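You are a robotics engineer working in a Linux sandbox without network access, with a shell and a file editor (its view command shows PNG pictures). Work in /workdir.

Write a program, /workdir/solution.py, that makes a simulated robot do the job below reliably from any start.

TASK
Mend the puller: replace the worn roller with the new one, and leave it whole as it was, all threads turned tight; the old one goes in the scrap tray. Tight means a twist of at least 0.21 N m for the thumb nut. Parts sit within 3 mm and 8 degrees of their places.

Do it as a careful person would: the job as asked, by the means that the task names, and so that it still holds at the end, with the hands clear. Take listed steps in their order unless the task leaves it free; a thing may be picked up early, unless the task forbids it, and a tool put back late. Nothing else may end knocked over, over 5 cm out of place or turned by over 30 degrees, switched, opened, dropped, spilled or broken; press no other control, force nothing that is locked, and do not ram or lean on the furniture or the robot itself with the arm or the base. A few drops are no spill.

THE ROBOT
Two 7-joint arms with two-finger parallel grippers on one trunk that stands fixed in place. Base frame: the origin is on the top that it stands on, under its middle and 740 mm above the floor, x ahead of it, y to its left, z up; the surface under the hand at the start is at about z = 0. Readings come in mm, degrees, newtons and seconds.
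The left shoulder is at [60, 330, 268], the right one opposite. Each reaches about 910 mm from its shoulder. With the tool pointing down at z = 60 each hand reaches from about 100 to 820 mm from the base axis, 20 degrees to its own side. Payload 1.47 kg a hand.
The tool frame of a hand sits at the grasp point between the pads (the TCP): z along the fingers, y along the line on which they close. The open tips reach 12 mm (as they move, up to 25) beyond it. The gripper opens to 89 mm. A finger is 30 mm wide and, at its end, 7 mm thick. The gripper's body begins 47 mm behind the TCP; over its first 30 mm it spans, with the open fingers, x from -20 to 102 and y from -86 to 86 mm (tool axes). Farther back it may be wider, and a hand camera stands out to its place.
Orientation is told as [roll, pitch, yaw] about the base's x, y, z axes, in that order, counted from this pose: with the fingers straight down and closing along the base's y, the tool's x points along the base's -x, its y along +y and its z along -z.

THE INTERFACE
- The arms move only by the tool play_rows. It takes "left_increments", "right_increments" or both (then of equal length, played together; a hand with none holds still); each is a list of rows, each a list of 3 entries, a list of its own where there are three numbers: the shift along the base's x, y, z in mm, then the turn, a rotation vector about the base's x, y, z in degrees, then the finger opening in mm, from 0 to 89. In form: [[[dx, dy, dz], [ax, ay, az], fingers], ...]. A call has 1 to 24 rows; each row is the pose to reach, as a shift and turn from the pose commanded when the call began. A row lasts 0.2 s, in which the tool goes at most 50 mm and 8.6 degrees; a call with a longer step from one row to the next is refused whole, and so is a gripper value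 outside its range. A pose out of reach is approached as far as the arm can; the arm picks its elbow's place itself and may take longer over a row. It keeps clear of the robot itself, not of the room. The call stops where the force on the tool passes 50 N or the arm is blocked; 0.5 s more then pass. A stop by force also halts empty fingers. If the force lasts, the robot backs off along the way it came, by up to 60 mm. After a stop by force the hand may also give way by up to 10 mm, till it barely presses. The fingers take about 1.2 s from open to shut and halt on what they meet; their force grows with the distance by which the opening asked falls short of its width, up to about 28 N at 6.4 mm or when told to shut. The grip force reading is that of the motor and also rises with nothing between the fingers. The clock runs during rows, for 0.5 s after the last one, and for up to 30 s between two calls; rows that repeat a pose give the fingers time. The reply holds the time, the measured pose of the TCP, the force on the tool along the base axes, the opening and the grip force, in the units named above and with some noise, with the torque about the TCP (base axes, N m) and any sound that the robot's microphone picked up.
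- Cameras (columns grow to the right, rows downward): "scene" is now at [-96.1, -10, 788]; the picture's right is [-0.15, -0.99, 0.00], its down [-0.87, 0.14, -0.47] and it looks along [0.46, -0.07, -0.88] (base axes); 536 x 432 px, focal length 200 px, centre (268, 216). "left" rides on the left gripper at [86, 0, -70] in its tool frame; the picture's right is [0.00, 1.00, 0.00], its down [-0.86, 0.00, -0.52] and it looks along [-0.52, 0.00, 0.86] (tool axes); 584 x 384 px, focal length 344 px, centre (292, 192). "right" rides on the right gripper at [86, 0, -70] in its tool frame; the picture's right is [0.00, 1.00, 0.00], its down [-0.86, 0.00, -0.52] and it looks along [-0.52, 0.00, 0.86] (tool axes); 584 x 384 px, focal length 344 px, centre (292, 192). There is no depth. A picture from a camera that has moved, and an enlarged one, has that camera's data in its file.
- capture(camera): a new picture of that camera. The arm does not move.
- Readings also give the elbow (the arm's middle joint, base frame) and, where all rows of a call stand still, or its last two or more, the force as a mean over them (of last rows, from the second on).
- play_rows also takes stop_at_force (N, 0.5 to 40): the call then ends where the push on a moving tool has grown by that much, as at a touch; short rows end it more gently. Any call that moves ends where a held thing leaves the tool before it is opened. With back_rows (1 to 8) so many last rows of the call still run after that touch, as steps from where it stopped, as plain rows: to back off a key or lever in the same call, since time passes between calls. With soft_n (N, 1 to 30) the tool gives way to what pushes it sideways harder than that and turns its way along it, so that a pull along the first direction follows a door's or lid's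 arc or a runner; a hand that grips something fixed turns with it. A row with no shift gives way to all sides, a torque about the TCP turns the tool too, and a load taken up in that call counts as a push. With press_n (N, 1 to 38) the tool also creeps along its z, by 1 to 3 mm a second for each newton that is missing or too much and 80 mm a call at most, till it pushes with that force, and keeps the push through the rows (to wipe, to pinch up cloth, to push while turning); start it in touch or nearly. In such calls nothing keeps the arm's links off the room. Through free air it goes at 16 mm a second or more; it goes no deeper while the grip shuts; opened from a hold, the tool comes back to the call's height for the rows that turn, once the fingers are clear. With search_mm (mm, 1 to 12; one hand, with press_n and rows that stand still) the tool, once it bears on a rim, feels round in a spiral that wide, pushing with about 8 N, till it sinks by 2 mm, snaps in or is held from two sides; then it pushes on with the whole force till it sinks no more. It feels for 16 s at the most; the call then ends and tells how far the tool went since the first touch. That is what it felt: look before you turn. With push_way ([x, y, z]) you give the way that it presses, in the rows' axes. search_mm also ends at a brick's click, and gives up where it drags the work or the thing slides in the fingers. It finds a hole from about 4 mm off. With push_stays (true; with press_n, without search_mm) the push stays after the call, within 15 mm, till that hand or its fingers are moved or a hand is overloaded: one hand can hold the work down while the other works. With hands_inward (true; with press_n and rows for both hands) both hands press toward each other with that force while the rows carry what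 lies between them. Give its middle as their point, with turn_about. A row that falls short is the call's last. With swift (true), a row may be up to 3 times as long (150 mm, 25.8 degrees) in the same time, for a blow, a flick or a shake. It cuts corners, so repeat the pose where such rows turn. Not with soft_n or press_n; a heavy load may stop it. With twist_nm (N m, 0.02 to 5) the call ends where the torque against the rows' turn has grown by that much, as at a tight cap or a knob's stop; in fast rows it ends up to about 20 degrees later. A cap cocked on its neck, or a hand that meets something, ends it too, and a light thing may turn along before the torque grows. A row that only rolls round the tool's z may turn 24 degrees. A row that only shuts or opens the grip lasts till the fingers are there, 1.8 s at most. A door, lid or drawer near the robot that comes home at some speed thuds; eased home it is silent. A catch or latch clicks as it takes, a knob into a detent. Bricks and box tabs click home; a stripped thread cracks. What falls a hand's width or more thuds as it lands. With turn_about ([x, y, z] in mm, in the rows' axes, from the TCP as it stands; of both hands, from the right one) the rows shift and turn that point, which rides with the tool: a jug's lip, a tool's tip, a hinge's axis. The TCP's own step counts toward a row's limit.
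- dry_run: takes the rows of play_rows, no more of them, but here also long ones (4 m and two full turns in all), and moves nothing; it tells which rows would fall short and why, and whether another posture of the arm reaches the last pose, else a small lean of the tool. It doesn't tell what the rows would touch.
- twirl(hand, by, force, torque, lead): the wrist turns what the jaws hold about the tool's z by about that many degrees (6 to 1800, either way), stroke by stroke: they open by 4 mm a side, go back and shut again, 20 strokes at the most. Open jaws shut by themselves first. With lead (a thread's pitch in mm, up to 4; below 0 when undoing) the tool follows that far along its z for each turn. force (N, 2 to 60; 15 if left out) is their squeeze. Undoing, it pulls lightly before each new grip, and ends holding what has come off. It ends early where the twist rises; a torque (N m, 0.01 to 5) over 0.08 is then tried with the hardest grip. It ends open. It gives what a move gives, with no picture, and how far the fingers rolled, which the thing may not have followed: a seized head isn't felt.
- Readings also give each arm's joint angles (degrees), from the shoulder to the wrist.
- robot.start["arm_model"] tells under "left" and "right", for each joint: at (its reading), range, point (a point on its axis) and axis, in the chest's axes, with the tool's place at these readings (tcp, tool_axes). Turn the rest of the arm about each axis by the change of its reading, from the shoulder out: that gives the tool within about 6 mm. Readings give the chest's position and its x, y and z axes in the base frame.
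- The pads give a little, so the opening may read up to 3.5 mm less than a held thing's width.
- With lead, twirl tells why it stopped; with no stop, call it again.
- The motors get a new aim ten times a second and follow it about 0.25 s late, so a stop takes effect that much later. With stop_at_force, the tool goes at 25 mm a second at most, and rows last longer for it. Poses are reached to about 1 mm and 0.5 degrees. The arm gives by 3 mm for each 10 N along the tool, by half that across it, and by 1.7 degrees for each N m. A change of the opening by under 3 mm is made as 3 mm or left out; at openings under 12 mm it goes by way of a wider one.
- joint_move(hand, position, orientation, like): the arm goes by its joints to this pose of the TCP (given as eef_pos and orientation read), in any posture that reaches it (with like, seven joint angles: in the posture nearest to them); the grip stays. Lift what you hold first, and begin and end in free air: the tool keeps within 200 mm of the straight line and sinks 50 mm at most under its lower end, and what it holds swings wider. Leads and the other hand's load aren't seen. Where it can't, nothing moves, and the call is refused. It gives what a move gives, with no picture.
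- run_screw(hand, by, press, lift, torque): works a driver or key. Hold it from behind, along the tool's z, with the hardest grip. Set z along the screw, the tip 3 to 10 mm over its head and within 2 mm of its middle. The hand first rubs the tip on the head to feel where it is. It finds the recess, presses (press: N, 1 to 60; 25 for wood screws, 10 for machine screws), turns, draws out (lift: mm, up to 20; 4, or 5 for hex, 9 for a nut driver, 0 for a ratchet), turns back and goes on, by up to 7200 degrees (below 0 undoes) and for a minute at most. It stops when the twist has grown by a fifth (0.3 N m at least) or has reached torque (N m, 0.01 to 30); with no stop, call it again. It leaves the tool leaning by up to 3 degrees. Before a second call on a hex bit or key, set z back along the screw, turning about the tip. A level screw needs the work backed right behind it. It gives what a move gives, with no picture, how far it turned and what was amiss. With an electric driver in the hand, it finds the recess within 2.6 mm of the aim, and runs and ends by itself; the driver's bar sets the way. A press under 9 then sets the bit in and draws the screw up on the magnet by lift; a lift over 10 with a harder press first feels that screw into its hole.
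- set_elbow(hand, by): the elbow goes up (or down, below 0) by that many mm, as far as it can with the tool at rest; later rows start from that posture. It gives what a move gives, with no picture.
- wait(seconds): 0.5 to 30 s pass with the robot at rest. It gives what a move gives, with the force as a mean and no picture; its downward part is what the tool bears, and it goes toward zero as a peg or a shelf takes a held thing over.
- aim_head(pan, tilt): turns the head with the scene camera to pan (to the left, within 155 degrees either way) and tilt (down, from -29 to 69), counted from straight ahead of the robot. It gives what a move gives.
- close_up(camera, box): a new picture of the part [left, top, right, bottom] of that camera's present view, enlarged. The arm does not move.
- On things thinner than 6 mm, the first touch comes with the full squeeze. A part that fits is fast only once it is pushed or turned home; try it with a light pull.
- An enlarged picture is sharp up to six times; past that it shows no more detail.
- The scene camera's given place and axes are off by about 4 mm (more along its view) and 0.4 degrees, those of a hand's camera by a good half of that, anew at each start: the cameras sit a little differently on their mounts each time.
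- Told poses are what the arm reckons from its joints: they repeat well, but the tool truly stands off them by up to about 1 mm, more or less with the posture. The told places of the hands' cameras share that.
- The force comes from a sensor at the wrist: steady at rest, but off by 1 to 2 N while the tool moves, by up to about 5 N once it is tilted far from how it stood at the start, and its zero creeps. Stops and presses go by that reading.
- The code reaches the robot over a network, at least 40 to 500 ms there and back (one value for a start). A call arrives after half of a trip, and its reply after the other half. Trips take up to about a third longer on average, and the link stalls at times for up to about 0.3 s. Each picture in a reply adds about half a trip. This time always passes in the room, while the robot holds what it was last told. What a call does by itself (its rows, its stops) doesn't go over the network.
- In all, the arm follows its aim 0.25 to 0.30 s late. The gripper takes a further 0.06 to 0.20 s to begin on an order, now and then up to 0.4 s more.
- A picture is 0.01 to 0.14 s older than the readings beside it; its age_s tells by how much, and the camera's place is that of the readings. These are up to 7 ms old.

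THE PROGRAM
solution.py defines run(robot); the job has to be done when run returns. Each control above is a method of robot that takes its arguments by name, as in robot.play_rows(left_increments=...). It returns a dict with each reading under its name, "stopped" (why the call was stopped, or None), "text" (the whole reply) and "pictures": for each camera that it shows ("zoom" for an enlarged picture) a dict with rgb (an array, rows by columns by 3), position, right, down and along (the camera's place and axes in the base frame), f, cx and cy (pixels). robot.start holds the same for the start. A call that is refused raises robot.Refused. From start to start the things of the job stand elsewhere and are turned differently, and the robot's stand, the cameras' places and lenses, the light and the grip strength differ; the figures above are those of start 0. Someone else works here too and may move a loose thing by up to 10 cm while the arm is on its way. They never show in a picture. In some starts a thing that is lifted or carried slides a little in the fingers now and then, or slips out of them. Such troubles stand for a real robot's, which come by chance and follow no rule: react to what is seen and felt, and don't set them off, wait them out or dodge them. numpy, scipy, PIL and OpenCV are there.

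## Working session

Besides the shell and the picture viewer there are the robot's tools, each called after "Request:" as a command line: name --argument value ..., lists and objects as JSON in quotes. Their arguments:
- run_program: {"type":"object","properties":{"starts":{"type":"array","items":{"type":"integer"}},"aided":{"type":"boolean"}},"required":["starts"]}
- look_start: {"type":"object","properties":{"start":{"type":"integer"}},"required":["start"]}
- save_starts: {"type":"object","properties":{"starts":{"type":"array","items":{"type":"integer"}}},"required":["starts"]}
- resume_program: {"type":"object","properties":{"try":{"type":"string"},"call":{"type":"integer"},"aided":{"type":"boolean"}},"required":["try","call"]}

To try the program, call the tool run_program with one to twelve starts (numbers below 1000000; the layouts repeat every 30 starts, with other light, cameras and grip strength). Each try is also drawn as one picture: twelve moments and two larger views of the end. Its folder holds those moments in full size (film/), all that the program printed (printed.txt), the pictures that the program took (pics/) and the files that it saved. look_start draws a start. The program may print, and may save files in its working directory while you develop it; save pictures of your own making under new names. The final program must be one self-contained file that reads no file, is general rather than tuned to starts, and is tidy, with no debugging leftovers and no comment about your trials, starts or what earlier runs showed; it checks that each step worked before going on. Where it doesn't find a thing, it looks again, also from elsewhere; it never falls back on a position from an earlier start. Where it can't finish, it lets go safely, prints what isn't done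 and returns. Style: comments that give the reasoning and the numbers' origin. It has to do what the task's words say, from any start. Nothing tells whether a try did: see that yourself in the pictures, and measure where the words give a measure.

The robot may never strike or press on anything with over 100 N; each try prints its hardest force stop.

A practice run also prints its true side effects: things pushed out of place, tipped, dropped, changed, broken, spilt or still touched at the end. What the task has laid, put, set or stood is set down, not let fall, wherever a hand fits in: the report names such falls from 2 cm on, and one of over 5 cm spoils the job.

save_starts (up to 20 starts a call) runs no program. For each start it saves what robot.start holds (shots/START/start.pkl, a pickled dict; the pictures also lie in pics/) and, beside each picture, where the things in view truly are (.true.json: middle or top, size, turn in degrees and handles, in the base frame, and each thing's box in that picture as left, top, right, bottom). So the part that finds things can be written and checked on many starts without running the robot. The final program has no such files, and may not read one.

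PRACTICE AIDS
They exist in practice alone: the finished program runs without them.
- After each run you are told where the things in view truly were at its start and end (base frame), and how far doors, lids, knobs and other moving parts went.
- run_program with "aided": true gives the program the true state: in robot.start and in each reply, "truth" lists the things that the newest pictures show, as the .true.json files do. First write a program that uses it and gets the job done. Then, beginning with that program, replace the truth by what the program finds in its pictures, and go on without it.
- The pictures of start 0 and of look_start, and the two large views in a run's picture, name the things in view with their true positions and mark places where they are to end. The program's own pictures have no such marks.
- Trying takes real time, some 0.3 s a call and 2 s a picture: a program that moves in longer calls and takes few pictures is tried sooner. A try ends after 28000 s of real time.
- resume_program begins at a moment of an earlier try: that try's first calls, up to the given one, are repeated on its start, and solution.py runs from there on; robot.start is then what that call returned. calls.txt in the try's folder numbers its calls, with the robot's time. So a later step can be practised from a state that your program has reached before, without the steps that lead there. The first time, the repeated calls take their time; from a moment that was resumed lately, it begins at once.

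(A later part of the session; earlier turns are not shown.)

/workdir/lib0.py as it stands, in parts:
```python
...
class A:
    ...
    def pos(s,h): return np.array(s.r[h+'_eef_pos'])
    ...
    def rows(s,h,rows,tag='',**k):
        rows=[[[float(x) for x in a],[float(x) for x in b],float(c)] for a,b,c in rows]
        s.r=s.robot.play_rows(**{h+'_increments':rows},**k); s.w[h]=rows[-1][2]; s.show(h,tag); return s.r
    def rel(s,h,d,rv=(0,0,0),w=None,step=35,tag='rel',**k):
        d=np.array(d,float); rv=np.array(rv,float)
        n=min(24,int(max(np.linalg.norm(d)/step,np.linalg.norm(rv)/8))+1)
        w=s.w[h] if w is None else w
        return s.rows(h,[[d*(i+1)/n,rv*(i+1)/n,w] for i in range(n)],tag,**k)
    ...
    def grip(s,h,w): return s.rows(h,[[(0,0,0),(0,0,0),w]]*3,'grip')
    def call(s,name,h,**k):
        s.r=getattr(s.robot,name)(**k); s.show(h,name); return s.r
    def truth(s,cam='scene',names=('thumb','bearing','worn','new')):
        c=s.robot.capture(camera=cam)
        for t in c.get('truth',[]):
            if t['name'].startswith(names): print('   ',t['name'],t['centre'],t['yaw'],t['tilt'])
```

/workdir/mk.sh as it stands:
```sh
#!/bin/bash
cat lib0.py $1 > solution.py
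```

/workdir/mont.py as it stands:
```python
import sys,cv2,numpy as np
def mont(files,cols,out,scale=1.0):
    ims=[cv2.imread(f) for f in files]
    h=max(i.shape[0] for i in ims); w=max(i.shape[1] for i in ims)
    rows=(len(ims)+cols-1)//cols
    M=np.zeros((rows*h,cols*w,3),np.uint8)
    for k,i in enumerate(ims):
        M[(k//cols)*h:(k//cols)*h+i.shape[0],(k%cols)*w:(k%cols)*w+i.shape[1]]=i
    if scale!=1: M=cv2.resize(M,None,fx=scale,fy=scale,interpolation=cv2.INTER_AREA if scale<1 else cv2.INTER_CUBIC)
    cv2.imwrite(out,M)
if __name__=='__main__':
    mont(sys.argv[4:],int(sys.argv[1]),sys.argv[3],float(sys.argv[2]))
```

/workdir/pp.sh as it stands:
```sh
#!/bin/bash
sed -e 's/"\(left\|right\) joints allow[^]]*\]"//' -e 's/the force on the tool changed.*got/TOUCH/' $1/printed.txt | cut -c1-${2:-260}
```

```bash
cd /workdir; grep -n "73[0-9]\.[0-9] s" runs/010_start0/calls.txt; cat > e8.py <<'E'
import time
def run(robot):
    a=A(robot); h='left'; a.w[h]=0
    Z=(0,0,0)
    a.grip(h,42)
    a.rel(h,(0,0,2))
    a.truth(h,('thumb',))
    a.call('twirl',h,hand=h,by=720,force=20,lead=1.25,torque=0.3)
    a.truth(h,('thumb',))
    a.call('twirl',h,hand=h,by=90,force=28,lead=1.25,torque=0.3)
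    a.truth(h,('thumb',))
    a.grip(h,0)
    for k in range(14):
        r=a.rows(h,[[Z,(0,0,1.5),0]]*2,'undo')
        if k%3==2: a.truth(h,('thumb',))
E
./mk.sh e8.py
```

```text
205:205 732.3 s play_rows
206:206 736.5 s play_rows
207:207 739.4 s play_rows
208:208 739.5 s capture
```

Request:
resume_program --try "010_start0" --call 206 --aided true

```text
start 0: the program ran to its end; ended at 788 s after 26 calls; force stops 0; side effects: puller nut is still touched; picture: runs/011_start0/film.png
truly, at the start (base frame, mm): knurled roller middle [330.0, -13.0, 52.0], turned -90.0 degrees; new roller middle [221.0, -89.0, 30.0], turned -5.0 degrees; bearing bridge middle [330.0, 10.0, 89.0], turned -90.0 degrees; thumb nut middle [330.0, 82.0, 102.0], turned -90.0 degrees; thumb nut middle [330.0, -62.0, 102.0], turned -90.0 degrees; worn roller middle [330.0, 33.0, 52.0], turned -90.0 degrees; scrap tray top [360.0, -260.0, 4.0], turned -94.0 degrees; film puller leaflet middle [624.0, 37.0, 133.0], turned -96.0 degrees; scrap tray middle [360.0, -260.0, 20.0], turned -94.0 degrees
truly, at the end (base frame, mm): knurled roller middle [330.0, -13.0, 52.0], turned -90.0 degrees; new roller middle [330.0, 33.0, 52.0], turned -30.0 degrees; bearing bridge middle [331.0, 11.0, 89.0], turned -90.0 degrees; thumb nut middle [330.0, 200.0, 8.0], turned 89.0 degrees; thumb nut middle [330.0, 82.0, 102.0], turned 74.0 degrees; worn roller middle [360.0, -260.0, 34.0], turned -91.0 degrees; scrap tray top [360.0, -260.0, 4.0], turned -94.0 degrees; film puller leaflet middle [624.0, 37.0, 133.0], turned -96.0 degrees; scrap tray middle [360.0, -260.0, 20.0], turned -94.0 degrees
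ft joints allow a turn about the tool's z of: [70.0, -320.0]"]
    thumb nut [330.0, 200.0, 8.0] 89.0 0
    thumb nut [330.0, 82.0, 102.0] 57.0 0
undo t 777.4 left [330.0, 82.1, 119.9] [0.1, -0.1, 36.8] F [0.5, 0.4, 1.1] M [0.2, 0.28, -0.13] w 27.6 27.7 j7 -104.4 None ["left joints allow a turn about the tool's z of: [70.0, -320.0]"]
undo t 778.5 left [330.0, 82.1, 119.9] [0.1, -0.1, 38.1] F [1.7, -0.6, 0.5] M [-0.19, -0.15, -0.12] w 27.6 28.0 j7 -103.1 None ["left joints allow a turn about the tool's z of: [70.0, -320.0]"]
undo t 779.5 left [330.0, 82.2, 119.9] [0.2, -0.1, 39.8] F [2.4, -1.0, 0.3] M [-0.17, 0.18, -0.08] w 27.6 28.1 j7 -101.4 None ["left joints allow a turn about the tool's z of: [70.0, -320.0]"]
    thumb nut [330.0, 200.0, 8.0] 89.0 0
    thumb nut [330.0, 82.0, 102.0] 61.0 0
undo t 780.6 left [330.0, 82.2, 119.9] [0.2, -0.1, 41.3] F [2.9, -1.3, 0.4] M [-0.15, 0.18, 0.01] w 27.6 27.8 j7 -99.9 None ["left joints allow a turn about the tool's z of: [80.0, -320.0]"]
undo t 781.7 left [330.0, 82.2, 119.9] [0.2, 0.0, 43.0] F [-1.2, 1.5, 1.7] M [-0.09, -0.06, -0.02] w 27.6 27.6 j7 -98.3 None ["left joints allow a turn about the tool's z of: [80.0, -310.0]"]
undo t 782.7 left [330.0, 82.2, 119.9] [0.2, -0.1, 44.5] F [0.0, 0.9, 0.7] M [-0.15, 0.0, -0.01] w 27.6 28.0 j7 -96.8 None ["left joints allow a turn about the tool's z of: [80.0, -310.0]"]
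    thumb nut [330.0, 200.0, 8.0] 89.0 0
    thumb nut [330.0, 82.0, 102.0] 66.0 0
undo t 783.8 left [330.0, 82.2, 119.9] [0.2, -0.1, 45.9] F [0.1, 0.9, 0.6] M [-0.15, 0.01, -0.02] w 27.6 27.7 j7 -95.4 None ["left joints allow a turn about the tool's z of: [80.0, -310.0]"]
undo t 784.9 left [330.0, 82.2, 119.9] [0.2, -0.1, 47.6] F [0.0, 0.9, 0.7] M [-0.15, -0.01, -0.03] w 27.6 28.0 j7 -93.8 None ["left joints allow a turn about the tool's z of: [80.0, -310.0]"]
undo t 785.9 left [330.0, 82.2, 119.9] [0.2, -0.1, 48.9] F [0.2, 0.8, 0.5] M [-0.13, 0.01, -0.02] w 27.6 28.0 j7 -92.5 None ["left joints allow a turn about the tool's z of: [80.0, -310.0]"]
    thumb nut [330.0, 200.0, 8.0] 89.0 0
    thumb nut [330.0, 82.0, 102.0] 71.0 0
undo t 787.0 left [330.0, 82.2, 119.9] [0.2, -0.1, 50.4] F [0.1, 0.7, 0.5] M [-0.12, 0.0, -0.01] w 27.6 27.9 j7 -91.0 None ["left joints allow a turn about the tool's z of: [90.0, -310.0]"]
undo t 788.1 left [330.0, 82.3, 119.9] [0.2, -0.1, 52.1] F [0.0, 0.7, 0.5] M [-0.11, 0.01, -0.02] w 27.6 28.2 j7 -89.4 None ["left joints allow a turn about the tool's z of: [90.0, -300.0]"]
```

```bash
cd /workdir; ./pp.sh runs/011_start0 450 | grep -v "200.0, 8.0"; P=runs/011_start0/pics; python3 mont.py 3 1 view/a.png $(ls $P/*.png | tail -6)
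```

```text
grip t 738.5 left [330.6, 82.4, 120.1] [0.2, 0.0, -143.8] F [0.1, 0.7, 0.4] M [-0.13, 0.0, 0.0] w 41.5 0.0 j7 67.6 None []
rel t 739.3 left [330.3, 82.5, 122.0] [0.2, 0.0, -143.8] F [0.3, 0.6, 0.4] M [-0.12, 0.04, 0.01] w 41.5 0.1 j7 67.4 None []
    thumb nut [330.0, 82.0, 103.0] -104.0 0
twirl t 758.4 left [329.9, 82.0, 120.4] [0.0, 0.0, 32.1] F [0.1, 0.6, 0.4] M [-0.11, 0.0, 0.0] w 44.9 0.0 j7 -109.1 the twist at the wrist rose to the torque asked for ['fingers rolled: 195.0', 'strokes: 3', 'stopped: the twist at the wrist rose to the torque asked for']
    thumb nut [330.0, 82.0, 102.0] 54.0 0
twirl t 771.1 left [330.1, 82.2, 120.1] [0.0, 0.0, 30.8] F [0.1, 0.5, 0.2] M [-0.09, 0.0, 0.01] w 42.0 0.0 j7 -110.4 the twist at the wrist rose to the torque asked for ['fingers rolled: 0.0', 'strokes: 2', 'stopped: the twist at the wrist rose to the torque asked for']
    thumb nut [330.0, 82.0, 102.0] 53.0 0
grip t 773.2 left [330.1, 82.1, 120.1] [0.0, 0.0, 30.8] F [-0.7, 1.0, 2.4] M [0.16, 0.21, -0.11] w 27.6 28.1 j7 -110.4 None []
undo t 774.2 left [330.1, 82.1, 120.1] [0.0, 0.0, 31.9] F [-1.0, 1.9, 1.0] M [-0.33, -0.25, -0.19] w 27.6 28.3 j7 -109.3 None []
undo t 775.3 left [330.0, 82.1, 120.0] [0.0, 0.0, 33.7] F [-1.3, 1.7, 2.9] M [0.14, 0.15, -0.25] w 27.6 27.7 j7 -107.5 None []
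undo t 776.3 left [330.0, 82.1, 120.0] [0.0, 0.0, 34.9] F [-1.4, 1.7, 3.2] M [0.14, 0.16, -0.21] w 27.6 28.2 j7 -106.3 None []
    thumb nut [330.0, 82.0, 102.0] 57.0 0
undo t 777.4 left [330.0, 82.1, 119.9] [0.1, -0.1, 36.8] F [0.5, 0.4, 1.1] M [0.2, 0.28, -0.13] w 27.6 27.7 j7 -104.4 None []
undo t 778.5 left [330.0, 82.1, 119.9] [0.1, -0.1, 38.1] F [1.7, -0.6, 0.5] M [-0.19, -0.15, -0.12] w 27.6 28.0 j7 -103.1 None []
undo t 779.5 left [330.0, 82.2, 119.9] [0.2, -0.1, 39.8] F [2.4, -1.0, 0.3] M [-0.17, 0.18, -0.08] w 27.6 28.1 j7 -101.4 None []
    thumb nut [330.0, 82.0, 102.0] 61.0 0
undo t 780.6 left [330.0, 82.2, 119.9] [0.2, -0.1, 41.3] F [2.9, -1.3, 0.4] M [-0.15, 0.18, 0.01] w 27.6 27.8 j7 -99.9 None []
undo t 781.7 left [330.0, 82.2, 119.9] [0.2, 0.0, 43.0] F [-1.2, 1.5, 1.7] M [-0.09, -0.06, -0.02] w 27.6 27.6 j7 -98.3 None []
undo t 782.7 left [330.0, 82.2, 119.9] [0.2, -0.1, 44.5] F [0.0, 0.9, 0.7] M [-0.15, 0.0, -0.01] w 27.6 28.0 j7 -96.8 None []
    thumb nut [330.0, 82.0, 102.0] 66.0 0
undo t 783.8 left [330.0, 82.2, 119.9] [0.2, -0.1, 45.9] F [0.1, 0.9, 0.6] M [-0.15, 0.01, -0.02] w 27.6 27.7 j7 -95.4 None []
undo t 784.9 left [330.0, 82.2, 119.9] [0.2, -0.1, 47.6] F [0.0, 0.9, 0.7] M [-0.15, -0.01, -0.03] w 27.6 28.0 j7 -93.8 None []
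undo t 785.9 left [330.0, 82.2, 119.9] [0.2, -0.1, 48.9] F [0.2, 0.8, 0.5] M [-0.13, 0.01, -0.02] w 27.6 28.0 j7 -92.5 None []
    thumb nut [330.0, 82.0, 102.0] 71.0 0
undo t 787.0 left [330.0, 82.2, 119.9] [0.2, -0.1, 50.4] F [0.1, 0.7, 0.5] M [-0.12, 0.0, -0.01] w 27.6 27.9 j7 -91.0 None []
undo t 788.1 left [330.0, 82.3, 119.9] [0.2, -0.1, 52.1] F [0.0, 0.7, 0.5] M [-0.11, 0.01, -0.02] w 27.6 28.2 j7 -89.4 None []
```

```bash
cd /workdir; grep -n "twirl" runs/011_start0/calls.txt | tail -2; cat > e9.py <<'E'
import time
def run(robot):
    a=A(robot); h='left'; a.w[h]=0
    Z=(0,0,0)
    for tq in (0.36,0.42,0.5,0.6,0.8):
        print(tq)
        a.call('twirl',h,hand=h,by=60,force=28,lead=1.25,torque=tq)
        a.truth(h,('thumb',))
    a.grip(h,0)
    for k in range(6):
        r=a.rows(h,[[Z,(0,0,3),0]]*2,'undo')
    a.truth(h,('thumb',))
E
./mk.sh e9.py
```

```text
210:210 758.4 s twirl
212:212 771.1 s twirl
```

Request:
resume_program --try "011_start0" --call 212 --aided true

```text
start 0: the program ran to its end; ended at 848 s after 18 calls; force stops 0; side effects: puller bridge is still touched; puller nut is still touched; picture: runs/012_start0/film.png
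truly, at the start (base frame, mm): knurled roller middle [330.0, -13.0, 52.0], turned -90.0 degrees; new roller middle [221.0, -89.0, 30.0], turned -5.0 degrees; bearing bridge middle [330.0, 10.0, 89.0], turned -90.0 degrees; thumb nut middle [330.0, 82.0, 102.0], turned -90.0 degrees; thumb nut middle [330.0, -62.0, 102.0], turned -90.0 degrees; worn roller middle [330.0, 33.0, 52.0], turned -90.0 degrees; scrap tray top [360.0, -260.0, 4.0], turned -94.0 degrees; film puller leaflet middle [624.0, 37.0, 133.0], turned -96.0 degrees; scrap tray middle [360.0, -260.0, 20.0], turned -94.0 degrees
truly, at the end (base frame, mm): knurled roller middle [330.0, -13.0, 52.0], turned -90.0 degrees; new roller middle [330.0, 33.0, 52.0], turned -30.0 degrees; bearing bridge middle [331.0, 11.0, 89.0], turned -90.0 degrees; thumb nut middle [330.0, 200.0, 8.0], turned 89.0 degrees; thumb nut middle [330.0, 82.0, 102.0], turned 42.0 degrees; worn roller middle [360.0, -260.0, 34.0], turned -91.0 degrees; scrap tray top [360.0, -260.0, 4.0], turned -94.0 degrees; film puller leaflet middle [624.0, 37.0, 133.0], turned -96.0 degrees; scrap tray middle [360.0, -260.0, 20.0], turned -94.0 degrees
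rose to the torque asked for ['fingers rolled: 0.0', 'strokes: 2', 'stopped: the twist at the wrist rose to the torque asked for']
    thumb nut [330.0, 200.0, 8.0] 89.0 0
    thumb nut [330.0, 82.0, 102.0] 47.0 0
0.5
twirl t 809.6 left [330.7, 82.3, 119.2] [0.0, -0.1, 22.4] F [0.0, 0.5, 0.4] M [-0.1, -0.01, 0.0] w 42.0 0.0 j7 -118.5 the twist at the wrist rose to the torque asked for ['fingers rolled: 0.0', 'strokes: 2', 'stopped: the twist at the wrist rose to the torque asked for']
    thumb nut [330.0, 200.0, 8.0] 89.0 0
    thumb nut [330.0, 82.0, 102.0] 46.0 0
0.6
twirl t 824.8 left [329.9, 82.3, 119.2] [-0.1, -0.1, 23.4] F [0.0, 0.7, 0.5] M [-0.13, -0.01, 0.01] w 42.4 0.1 j7 -117.3 None ['fingers rolled: 60.0', 'strokes: 2']
    thumb nut [330.0, 200.0, 8.0] 89.0 0
    thumb nut [330.0, 82.0, 102.0] 41.0 0
0.8
twirl t 839.7 left [329.8, 82.5, 119.1] [-0.2, 0.1, 24.7] F [0.0, 0.3, 0.4] M [-0.06, -0.01, 0.01] w 42.8 0.1 j7 -116.3 None ['fingers rolled: 60.0', 'strokes: 2']
    thumb nut [330.0, 200.0, 8.0] 89.0 0
    thumb nut [330.0, 82.0, 102.0] 40.0 0
grip t 841.6 left [330.0, 82.1, 119.3] [-0.2, 0.1, 24.5] F [1.0, -1.0, 0.3] M [-0.11, -0.1, -0.04] w 28.8 28.0 j7 -116.3 None ["left joints allow a turn about the tool's z of: [60.0, -330.0]"]
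undo t 842.7 left [329.6, 82.0, 119.1] [-0.2, 0.1, 26.9] F [-0.7, -0.2, 1.7] M [0.03, 0.09, -0.41] w 29.2 27.6 j7 -114.0 None ["left joints allow a turn about the tool's z of: [60.0, -330.0]"]
undo t 843.7 left [329.6, 82.0, 119.1] [-0.2, 0.1, 30.0] F [-0.6, 0.8, 1.2] M [-0.12, -0.02, -0.3] w 29.2 27.7 j7 -110.9 None ["left joints allow a turn about the tool's z of: [70.0, -330.0]"]
undo t 844.7 left [329.7, 81.9, 119.0] [-0.1, 0.1, 33.0] F [-0.1, 0.6, 0.5] M [-0.12, -0.02, -0.29] w 29.5 28.0 j7 -107.8 None ["left joints allow a turn about the tool's z of: [70.0, -320.0]"]
undo t 845.8 left [329.6, 81.9, 119.0] [-0.1, 0.0, 36.0] F [0.0, 1.1, 1.1] M [0.0, 0.06, -0.31] w 29.5 28.3 j7 -104.9 None ["left joints allow a turn about the tool's z of: [70.0, -320.0]"]
undo t 846.8 left [329.6, 81.9, 119.0] [0.0, 0.0, 39.3] F [0.0, 0.8, 0.8] M [0.0, 0.0, -0.2] w 29.5 27.5 j7 -101.5 None ["left joints allow a turn about the tool's z of: [70.0, -320.0]"]
undo t 847.8 left [329.6, 81.8, 119.0] [0.0, 0.0, 42.0] F [0.5, 0.4, 0.5] M [-0.15, -0.04, -0.25] w 30.0 27.6 j7 -98.8 None ["left joints allow a turn about the tool's z of: [80.0, -310.0]"]
    thumb nut [330.0, 200.0, 8.0] 89.0 0
    thumb nut [330.0, 82.0, 102.0] 42.0 0
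```

```bash
cd /workdir; ./pp.sh runs/012_start0 450 | grep -v "200.0, 8.0"
```

```text
0.36
twirl t 783.8 left [330.4, 82.1, 119.9] [0.1, -0.1, 29.4] F [0.0, 0.5, 0.3] M [-0.1, -0.01, 0.0] w 42.0 0.0 j7 -111.6 the twist at the wrist rose to the torque asked for ['fingers rolled: 0.0', 'strokes: 2', 'stopped: the twist at the wrist rose to the torque asked for']
    thumb nut [330.0, 82.0, 102.0] 51.0 0
0.42
twirl t 796.7 left [330.3, 82.2, 119.5] [0.0, -0.2, 24.4] F [0.1, 0.6, 0.4] M [-0.11, 0.0, 0.01] w 42.0 0.0 j7 -116.3 the twist at the wrist rose to the torque asked for ['fingers rolled: 0.0', 'strokes: 2', 'stopped: the twist at the wrist rose to the torque asked for']
    thumb nut [330.0, 82.0, 102.0] 47.0 0
0.5
twirl t 809.6 left [330.7, 82.3, 119.2] [0.0, -0.1, 22.4] F [0.0, 0.5, 0.4] M [-0.1, -0.01, 0.0] w 42.0 0.0 j7 -118.5 the twist at the wrist rose to the torque asked for ['fingers rolled: 0.0', 'strokes: 2', 'stopped: the twist at the wrist rose to the torque asked for']
    thumb nut [330.0, 82.0, 102.0] 46.0 0
0.6
twirl t 824.8 left [329.9, 82.3, 119.2] [-0.1, -0.1, 23.4] F [0.0, 0.7, 0.5] M [-0.13, -0.01, 0.01] w 42.4 0.1 j7 -117.3 None ['fingers rolled: 60.0', 'strokes: 2']
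    thumb nut [330.0, 82.0, 102.0] 41.0 0
0.8
twirl t 839.7 left [329.8, 82.5, 119.1] [-0.2, 0.1, 24.7] F [0.0, 0.3, 0.4] M [-0.06, -0.01, 0.01] w 42.8 0.1 j7 -116.3 None ['fingers rolled: 60.0', 'strokes: 2']
    thumb nut [330.0, 82.0, 102.0] 40.0 0
grip t 841.6 left [330.0, 82.1, 119.3] [-0.2, 0.1, 24.5] F [1.0, -1.0, 0.3] M [-0.11, -0.1, -0.04] w 28.8 28.0 j7 -116.3 None []
undo t 842.7 left [329.6, 82.0, 119.1] [-0.2, 0.1, 26.9] F [-0.7, -0.2, 1.7] M [0.03, 0.09, -0.41] w 29.2 27.6 j7 -114.0 None []
undo t 843.7 left [329.6, 82.0, 119.1] [-0.2, 0.1, 30.0] F [-0.6, 0.8, 1.2] M [-0.12, -0.02, -0.3] w 29.2 27.7 j7 -110.9 None []
undo t 844.7 left [329.7, 81.9, 119.0] [-0.1, 0.1, 33.0] F [-0.1, 0.6, 0.5] M [-0.12, -0.02, -0.29] w 29.5 28.0 j7 -107.8 None []
undo t 845.8 left [329.6, 81.9, 119.0] [-0.1, 0.0, 36.0] F [0.0, 1.1, 1.1] M [0.0, 0.06, -0.31] w 29.5 28.3 j7 -104.9 None []
undo t 846.8 left [329.6, 81.9, 119.0] [0.0, 0.0, 39.3] F [0.0, 0.8, 0.8] M [0.0, 0.0, -0.2] w 29.5 27.5 j7 -101.5 None []
undo t 847.8 left [329.6, 81.8, 119.0] [0.0, 0.0, 42.0] F [0.5, 0.4, 0.5] M [-0.15, -0.04, -0.25] w 30.0 27.6 j7 -98.8 None []
    thumb nut [330.0, 82.0, 102.0] 42.0 0
```

```bash
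cd /workdir; cat > e10.py <<'E'
import math
SH={'left':np.array([60,330.]),'right':np.array([60,-330.])}
def bearing(h,p): return math.degrees(math.atan2(p[1]-SH[h][1],p[0]-SH[h][0]))
def mv(a,h,p,yaw,w=None):
    p0=a.pos(h); y0=a.r[h+'_orientation'][2]; j7=a.r[h+'_joint angles'][6]
    est=180+(j7 if h=='left' else -j7); b0=bearing(h,p0)
    rel0=y0-b0; rel0+=360*round((est-rel0)/360)
    b1=bearing(h,p); rel1=(yaw-b1)%360
    dy=rel1+b1-rel0-b0
    d=np.array(p)-p0
    n=int(max(np.linalg.norm(d)/35,abs(dy)/8))+1
    k=(n+23)//24
    for i in range(k): a.rel(h,d/k,(0,0,dy/k),w,tag='mv')
def run(robot):
    a=A(robot)
    T={t['name']:t for t in a.r['truth'] if 'centre' in t}
    for h in SH: a.rel(h,(0,0,max(0,330-a.pos(h)[2])))
    mv(a,'left',[260,520,330],120); mv(a,'right',[260,-520,330],-120)
    for h in SH: print(a.r[h+'_joint angles'],a.r[h+'_elbow'])
    robot.aim_head(pan=0,tilt=62)
    c=robot.capture(camera='scene')
    for t in c['truth']:
        if 'centre' in t: T[t['name']]=t
    p=c['pictures']['scene']
    def pr(P):
        d=np.array(P)-p['position']; return np.array([d@p['right'],d@p['down']])/(d@p['along'])*p['f']+[p['cx'],p['cy']]
    def box(x0,x1,y0,y1):
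        uv=np.array([pr([x,y,z]) for x in (x0,x1) for y in (y0,y1) for z in (0,100)])
        return [int(v) for v in (*uv.min(0),*uv.max(0))]
    robot.close_up(camera='scene',box=box(30,650,-450,450))
    b=T['bearing bridge']['centre']; n=T['new roller']['centre']; tr=T['scrap tray']['centre']
    robot.close_up(camera='scene',box=box(b[0]-120,b[0]+120,b[1]-150,b[1]+150))
    h='left'
    mv(a,h,[b[0]-30,b[1],300],90,w=60)
    for yaw,z in ((90,190),(180,170),(270,190)):
        mv(a,h,[b[0],b[1],z],yaw); robot.capture(camera=h)
    mv(a,h,[n[0],n[1],190],120); robot.capture(camera=h)
    for yaw in (30,90,150,210,270,330):
        print(yaw,robot.dry_run(left_increments=[[[0,0,0],[0,0,yaw-120],60],[[0,0,-137],[0,0,yaw-120],60]])['text'])
    mv(a,h,[n[0],n[1],140],120); robot.capture(camera=h)
    a.rel(h,(0,0,100))
    mv(a,'left',[260,520,330],120)
    h='right'
    mv(a,h,[b[0]-30,b[1],300],270,w=60)
    for yaw,z in ((270,190),(180,170),(90,190)):
        mv(a,h,[b[0],b[1],z],yaw); robot.capture(camera=h)
    mv(a,h,[tr[0],tr[1],190],90); robot.capture(camera=h)
E
./mk.sh e10.py
```

```text
(no output)
```

Request:
run_program --starts '[1,2,3,7,10,12,16,21,22,25,27,29]' --aided true

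```text
start 1: the program ran to its end; ended at 46 s after 36 calls; force stops 0; side effects: none; picture: runs/013_start1/film.png
truly, at the start (base frame, mm): knurled roller middle [330.0, -13.0, 52.0], turned -90.0 degrees; new roller middle [417.0, 193.0, 30.0], turned -138.0 degrees; bearing bridge middle [330.0, 10.0, 89.0], turned -90.0 degrees; thumb nut middle [330.0, 82.0, 102.0], turned -90.0 degrees; thumb nut middle [330.0, -62.0, 102.0], turned -90.0 degrees; worn roller middle [330.0, 33.0, 52.0], turned -90.0 degrees; scrap tray top [360.0, -260.0, 4.0], turned -94.0 degrees; scrap tray middle [360.0, -260.0, 20.0], turned -94.0 degrees; film puller leaflet middle [617.0, -67.0, 133.0], turned -99.0 degrees
truly, at the end (base frame, mm): knurled roller middle [330.0, -13.0, 52.0], turned -90.0 degrees; new roller middle [417.0, 193.0, 30.0], turned -138.0 degrees; bearing bridge middle [330.0, 10.0, 89.0], turned -90.0 degrees; thumb nut middle [330.0, 82.0, 102.0], turned -90.0 degrees; thumb nut middle [330.0, -62.0, 102.0], turned -90.0 degrees; worn roller middle [330.0, 33.0, 52.0], turned -90.0 degrees; scrap tray top [360.0, -260.0, 4.0], turned -94.0 degrees; scrap tray middle [360.0, -260.0, 20.0], turned -94.0 degrees; film puller leaflet middle [617.0, -67.0, 133.0], turned -99.0 degrees
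46.7 None ["left joints allow a turn about the tool's z of: [130.0, -260.0]"]
mv t 15.8 left [329.8, 10.6, 190.3] [0.0, 0.0, 89.9] F [0.1, -0.2, 0.4] M [0.03, 0.02, 0.0] w 60.0 0.0 j7 -45.6 None ["left joints allow a turn about the tool's z of: [130.0, -260.0]"]
mv t 18.9 left [329.8, 10.2, 169.3] [-0.2, -0.2, -180.0] F [-0.5, 0.1, 0.3] M [-0.01, -0.05, 0.01] w 60.0 0.1 j7 44.0 None ["left joints allow a turn about the tool's z of: [220.0, -170.0]"]
mv t 22.1 left [330.9, 9.9, 190.2] [0.0, 0.0, -89.9] F [-0.2, 0.0, 0.3] M [0.0, -0.03, 0.0] w 60.0 0.1 j7 128.9 None ["left joints allow a turn about the tool's z of: [310.0, -80.0]"]
mv t 26.6 left [416.5, 192.6, 189.8] [0.0, -0.3, 120.0] F [0.0, -0.2, 0.9] M [0.03, 0.01, 0.01] w 60.0 0.1 j7 -42.7 None ["left joints allow a turn about the tool's z of: [140.0, -260.0]"]
30 every row is in reach
90 every row is in reach
150 every row is in reach
210 every row is in reach
270 every row is in reach
330 every row is in reach
mv t 28.1 left [416.6, 193.0, 139.9] [0.1, 0.1, 120.1] F [-0.4, 0.0, 0.1] M [0.0, -0.03, 0.01] w 60.0 0.1 j7 -42.1 None ["left joints allow a turn about the tool's z of: [130.0, -260.0]"]
rel t 29.4 left [416.5, 193.8, 240.5] [0.0, 0.2, 120.1] F [-0.3, 0.1, 0.2] M [-0.01, -0.03, 0.0] w 60.0 0.0 j7 -43.4 None ["left joints allow a turn about the tool's z of: [140.0, -270.0]"]
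mv t 32.6 left [260.0, 519.5, 329.9] [0.1, 0.1, 120.0] F [-0.4, -0.3, 0.5] M [0.05, -0.04, -0.01] w 60.0 0.0 j7 -86.9 None ["left joints allow a turn about the tool's z of: [160.0, -360.0]"]
mv t 36.4 right [299.6, 10.5, 300.3] [0.0, -0.1, -89.9] F [0.1, -0.3, -0.2] M [0.06, 0.01, -0.01] w 60.0 0.1 j7 -39.5 None ["right joints allow a turn about the tool's z of: [250.0, -140.0]"]
mv t 37.8 right [330.9, 9.2, 189.4] [-0.1, 0.2, -90.0] F [0.3, 0.1, -0.1] M [-0.02, 0.04, -0.01] w 60.0 0.1 j7 -40.4 None ["right joints allow a turn about the tool's z of: [210.0, -130.0]"]
mv t 40.9 right [329.5, 9.8, 170.6] [0.1, 0.1, 180.0] F [0.3, -0.2, -0.1] M [0.03, 0.05, -0.01] w 60.0 0.0 j7 50.5 None ["right joints allow a turn about the tool's z of: [120.0, -220.0]"]
mv t 44.0 right [330.0, 10.5, 189.9] [0.0, 0.2, 89.9] F [0.0, -0.2, -0.1] M [0.02, 0.0, 0.0] w 60.0 0.0 j7 139.7 None ["right joints allow a turn about the tool's z of: [30.0, -310.0]"]
mv t 46.3 right [359.8, -260.3, 189.6] [0.1, -0.1, 90.1] F [0.0, -0.1, 0.0] M [0.01, 0.01, -0.01] w 60.0 0.1 j7 101.1 None ["right joints allow a turn about the tool's z of: [130.0, -340.0]"]

start 2: the program ran to its end; ended at 53 s after 36 calls; force stops 0; side effects: none; picture: runs/013_start2/film.png
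truly, at the start (base frame, mm): knurled roller middle [330.0, 87.0, 52.0], turned -90.0 degrees; new roller middle [129.0, 198.0, 30.0], turned 114.0 degrees; bearing bridge middle [330.0, 110.0, 89.0], turned -90.0 degrees; thumb nut middle [330.0, 182.0, 102.0], turned -90.0 degrees; thumb nut middle [330.0, 38.0, 102.0], turned -90.0 degrees; worn roller middle [330.0, 133.0, 52.0], turned -90.0 degrees; scrap tray top [360.0, -160.0, 4.0], turned -94.0 degrees; film puller leaflet middle [574.0, -11.0, 133.0], turned -87.0 degrees; scrap tray middle [360.0, -160.0, 20.0], turned -94.0 degrees
truly, at the end (base frame, mm): knurled roller middle [330.0, 87.0, 52.0], turned -90.0 degrees; new roller middle [129.0, 198.0, 30.0], turned 114.0 degrees; bearing bridge middle [330.0, 110.0, 89.0], turned -90.0 degrees; thumb nut middle [330.0, 182.0, 102.0], turned -90.0 degrees; thumb nut middle [330.0, 38.0, 102.0], turned -90.0 degrees; worn roller middle [330.0, 133.0, 52.0], turned -90.0 degrees; scrap tray top [360.0, -160.0, 4.0], turned -94.0 degrees; scrap tray middle [360.0, -160.0, 20.0], turned -94.0 degrees; film puller leaflet middle [574.0, -11.0, 133.0], turned -87.0 degrees
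of the arm reaches the last pose)
90 left hand would fall short: row 2 (row 2: joint 2, 4 at its end (1 is at the shoulder); short by 34.0 mm and 0.0 degrees; another posture of the arm reaches the last pose)
150 left hand would fall short: row 2 (row 2: joint 2, 4 at its end (1 is at the shoulder); short by 32.0 mm and 0.0 degrees; another posture of the arm reaches the last pose)
210 left hand would fall short: row 2 (row 2: joint 2, 4 at its end (1 is at the shoulder); short by 33.0 mm and 0.0 degrees; another posture of the arm reaches the last pose)
270 left hand would fall short: row 1, 2 (row 1: the arm would meet the robot's body; short by 0.0 mm and 7.0 degrees; no clear posture reaches the last pose from here; it does with the tool turned by [0.0, 15.0, 0.0] degrees about the base axes)
330 left hand would fall short: row 1, 2 (row 1: the arm would meet the robot's body; short by 0.0 mm and 67.0 degrees; another posture of the arm reaches the last pose)
mv t 31.1 left [129.0, 198.4, 140.4] [-0.1, -0.2, 120.2] F [-0.1, -0.2, -0.3] M [0.03, -0.01, 0.0] w 60.1 0.1 j7 -4.5 None ["left joints allow a turn about the tool's z of: [150.0, -100.0]"]
rel t 32.8 left [128.9, 198.4, 240.6] [0.0, 0.0, 120.2] F [0.1, -0.2, 0.0] M [0.02, 0.03, -0.01] w 60.1 0.1 j7 -5.4 None ["left joints allow a turn about the tool's z of: [150.0, -80.0]"]
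mv t 35.6 left [260.2, 519.8, 329.6] [0.2, -0.1, 119.7] F [-0.1, 0.0, -0.2] M [0.02, -0.01, 0.0] w 60.1 0.0 j7 -44.6 None ["left joints allow a turn about the tool's z of: [160.0, -360.0]"]
mv t 40.9 right [299.9, 109.2, 300.5] [-0.2, 0.0, -90.3] F [0.1, -0.2, 0.2] M [0.02, 0.01, 0.01] w 60.1 0.2 j7 -25.0 None ["right joints allow a turn about the tool's z of: [200.0, -190.0]"]
mv t 43.1 right [329.6, 111.1, 190.1] [0.1, 0.2, -89.8] F [0.0, -0.2, 0.0] M [0.02, -0.01, 0.01] w 60.1 0.1 j7 -23.2 None ["right joints allow a turn about the tool's z of: [200.0, -180.0]"]
mv t 46.4 right [330.8, 109.3, 170.1] [0.1, 0.0, 179.8] F [0.1, -0.1, 0.0] M [0.01, 0.0, 0.01] w 60.1 0.1 j7 64.9 None ["right joints allow a turn about the tool's z of: [110.0, -270.0]"]
mv t 49.7 right [329.2, 110.4, 189.4] [0.0, -0.2, 89.9] F [0.0, -0.2, -0.1] M [0.01, -0.01, 0.01] w 60.1 0.0 j7 152.2 None ["right joints allow a turn about the tool's z of: [20.0, -360.0]"]
mv t 52.3 right [359.9, -159.9, 190.1] [0.0, -0.2, 90.0] F [0.0, 0.1, 0.0] M [-0.04, -0.02, 0.01] w 60.1 0.0 j7 117.0 None ["right joints allow a turn about the tool's z of: [100.0, -350.0]"]

start 3: the program ran to its end; ended at 55 s after 37 calls; force stops 0; side effects: none; picture: runs/013_start3/film.png
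truly, at the start (base frame, mm): knurled roller middle [180.0, 87.0, 52.0], turned -90.0 degrees; new roller middle [75.0, 83.0, 30.0], turned -113.0 degrees; bearing bridge middle [180.0, 110.0, 89.0], turned -90.0 degrees; thumb nut middle [180.0, 182.0, 102.0], turned -90.0 degrees; thumb nut middle [180.0, 38.0, 102.0], turned -90.0 degrees; worn roller middle [180.0, 133.0, 52.0], turned -90.0 degrees; scrap tray top [210.0, -160.0, 4.0], turned -94.0 degrees; film puller leaflet middle [482.0, -9.0, 133.0], turned -84.0 degrees; scrap tray middle [210.0, -160.0, 20.0], turned -94.0 degrees
truly, at the end (base frame, mm): knurled roller middle [180.0, 87.0, 52.0], turned -90.0 degrees; new roller middle [75.0, 83.0, 30.0], turned -113.0 degrees; bearing bridge middle [180.0, 110.0, 89.0], turned -90.0 degrees; thumb nut middle [180.0, 182.0, 102.0], turned -90.0 degrees; thumb nut middle [180.0, 38.0, 102.0], turned -90.0 degrees; worn roller middle [180.0, 133.0, 52.0], turned -90.0 degrees; scrap tray top [210.0, -160.0, 4.0], turned -94.0 degrees; scrap tray middle [210.0, -160.0, 20.0], turned -94.0 degrees; film puller leaflet middle [482.0, -9.0, 133.0], turned -84.0 degrees
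1 j7 31.0 None ["left joints allow a turn about the tool's z of: [300.0, -180.0]"]
mv t 28.2 left [180.1, 110.2, 190.1] [0.2, 0.1, -89.8] F [-0.1, 0.2, -0.5] M [-0.03, -0.02, 0.0] w 59.8 0.1 j7 107.3 None ["left joints allow a turn about the tool's z of: [360.0, -90.0]"]
mv t 32.8 left [75.6, 83.0, 189.7] [0.2, -0.2, 119.8] F [0.1, 0.0, -0.2] M [0.0, 0.02, 0.01] w 59.8 0.0 j7 -2.7 None ["left joints allow a turn about the tool's z of: [260.0, -220.0]"]
30 left hand would fall short: row 2 (row 2: the arm would meet the robot's body; short by 33.0 mm and 0.0 degrees; no clear posture reaches the last pose from here; it does with the tool turned by [-13.0, -7.0, 0.0] degrees about the base axes)
90 every row is in reach
150 every row is in reach
210 every row is in reach
270 every row is in reach
330 left hand would fall short: row 2 (row 2: joint 2, 7 at its end (1 is at the shoulder); short by 47.0 mm and 0.0 degrees; another posture of the arm reaches the last pose)
mv t 34.5 left [74.5, 83.0, 140.0] [-0.1, -0.1, 120.0] F [0.1, 0.3, -0.1] M [-0.04, 0.01, 0.01] w 59.8 0.0 j7 -2.6 None ["left joints allow a turn about the tool's z of: [260.0, -210.0]"]
rel t 35.9 left [74.2, 83.2, 239.9] [0.0, 0.1, 120.1] F [0.1, -0.1, -0.3] M [0.01, 0.02, 0.01] w 59.8 0.1 j7 -2.0 None ["left joints allow a turn about the tool's z of: [260.0, -230.0]"]
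mv t 39.4 left [260.6, 519.7, 330.2] [0.2, 0.0, 120.0] F [0.0, -0.1, -0.1] M [0.02, -0.02, 0.01] w 59.8 0.0 j7 -51.0 None ["left joints allow a turn about the tool's z of: [160.0, -360.0]"]
mv t 43.9 right [149.6, 110.5, 299.6] [-0.3, -0.1, -89.7] F [0.2, 0.3, 0.1] M [-0.05, 0.03, 0.01] w 59.8 0.1 j7 -26.8 None ["right joints allow a turn about the tool's z of: [180.0, -160.0]"]
mv t 45.4 right [180.1, 109.3, 189.9] [-0.1, 0.0, -90.3] F [0.3, 0.4, 0.2] M [-0.06, 0.04, 0.01] w 59.8 0.0 j7 -23.5 None ["right joints allow a turn about the tool's z of: [190.0, -200.0]"]
mv t 48.5 right [180.0, 110.1, 169.7] [0.1, -0.1, 179.9] F [0.3, 0.2, 0.1] M [-0.04, 0.04, 0.01] w 59.8 0.2 j7 46.9 None ["right joints allow a turn about the tool's z of: [90.0, -240.0]"]
mv t 52.5 right [180.1, 109.9, 190.6] [0.0, -0.1, 90.3] F [0.1, 0.1, -0.1] M [-0.02, 0.01, 0.0] w 59.8 0.1 j7 126.0 None ["right joints allow a turn about the tool's z of: [10.0, -360.0]"]
mv t 55.0 right [208.9, -160.0, 189.1] [-0.1, 0.0, 89.8] F [-0.1, 0.1, 0.0] M [-0.03, -0.02, 0.01] w 59.8 0.2 j7 101.6 None ["right joints allow a turn about the tool's z of: [40.0, -360.0]"]

start 7: the program ran to its end; ended at 48 s after 36 calls; force stops 0; side effects: none; picture: runs/013_start7/film.png
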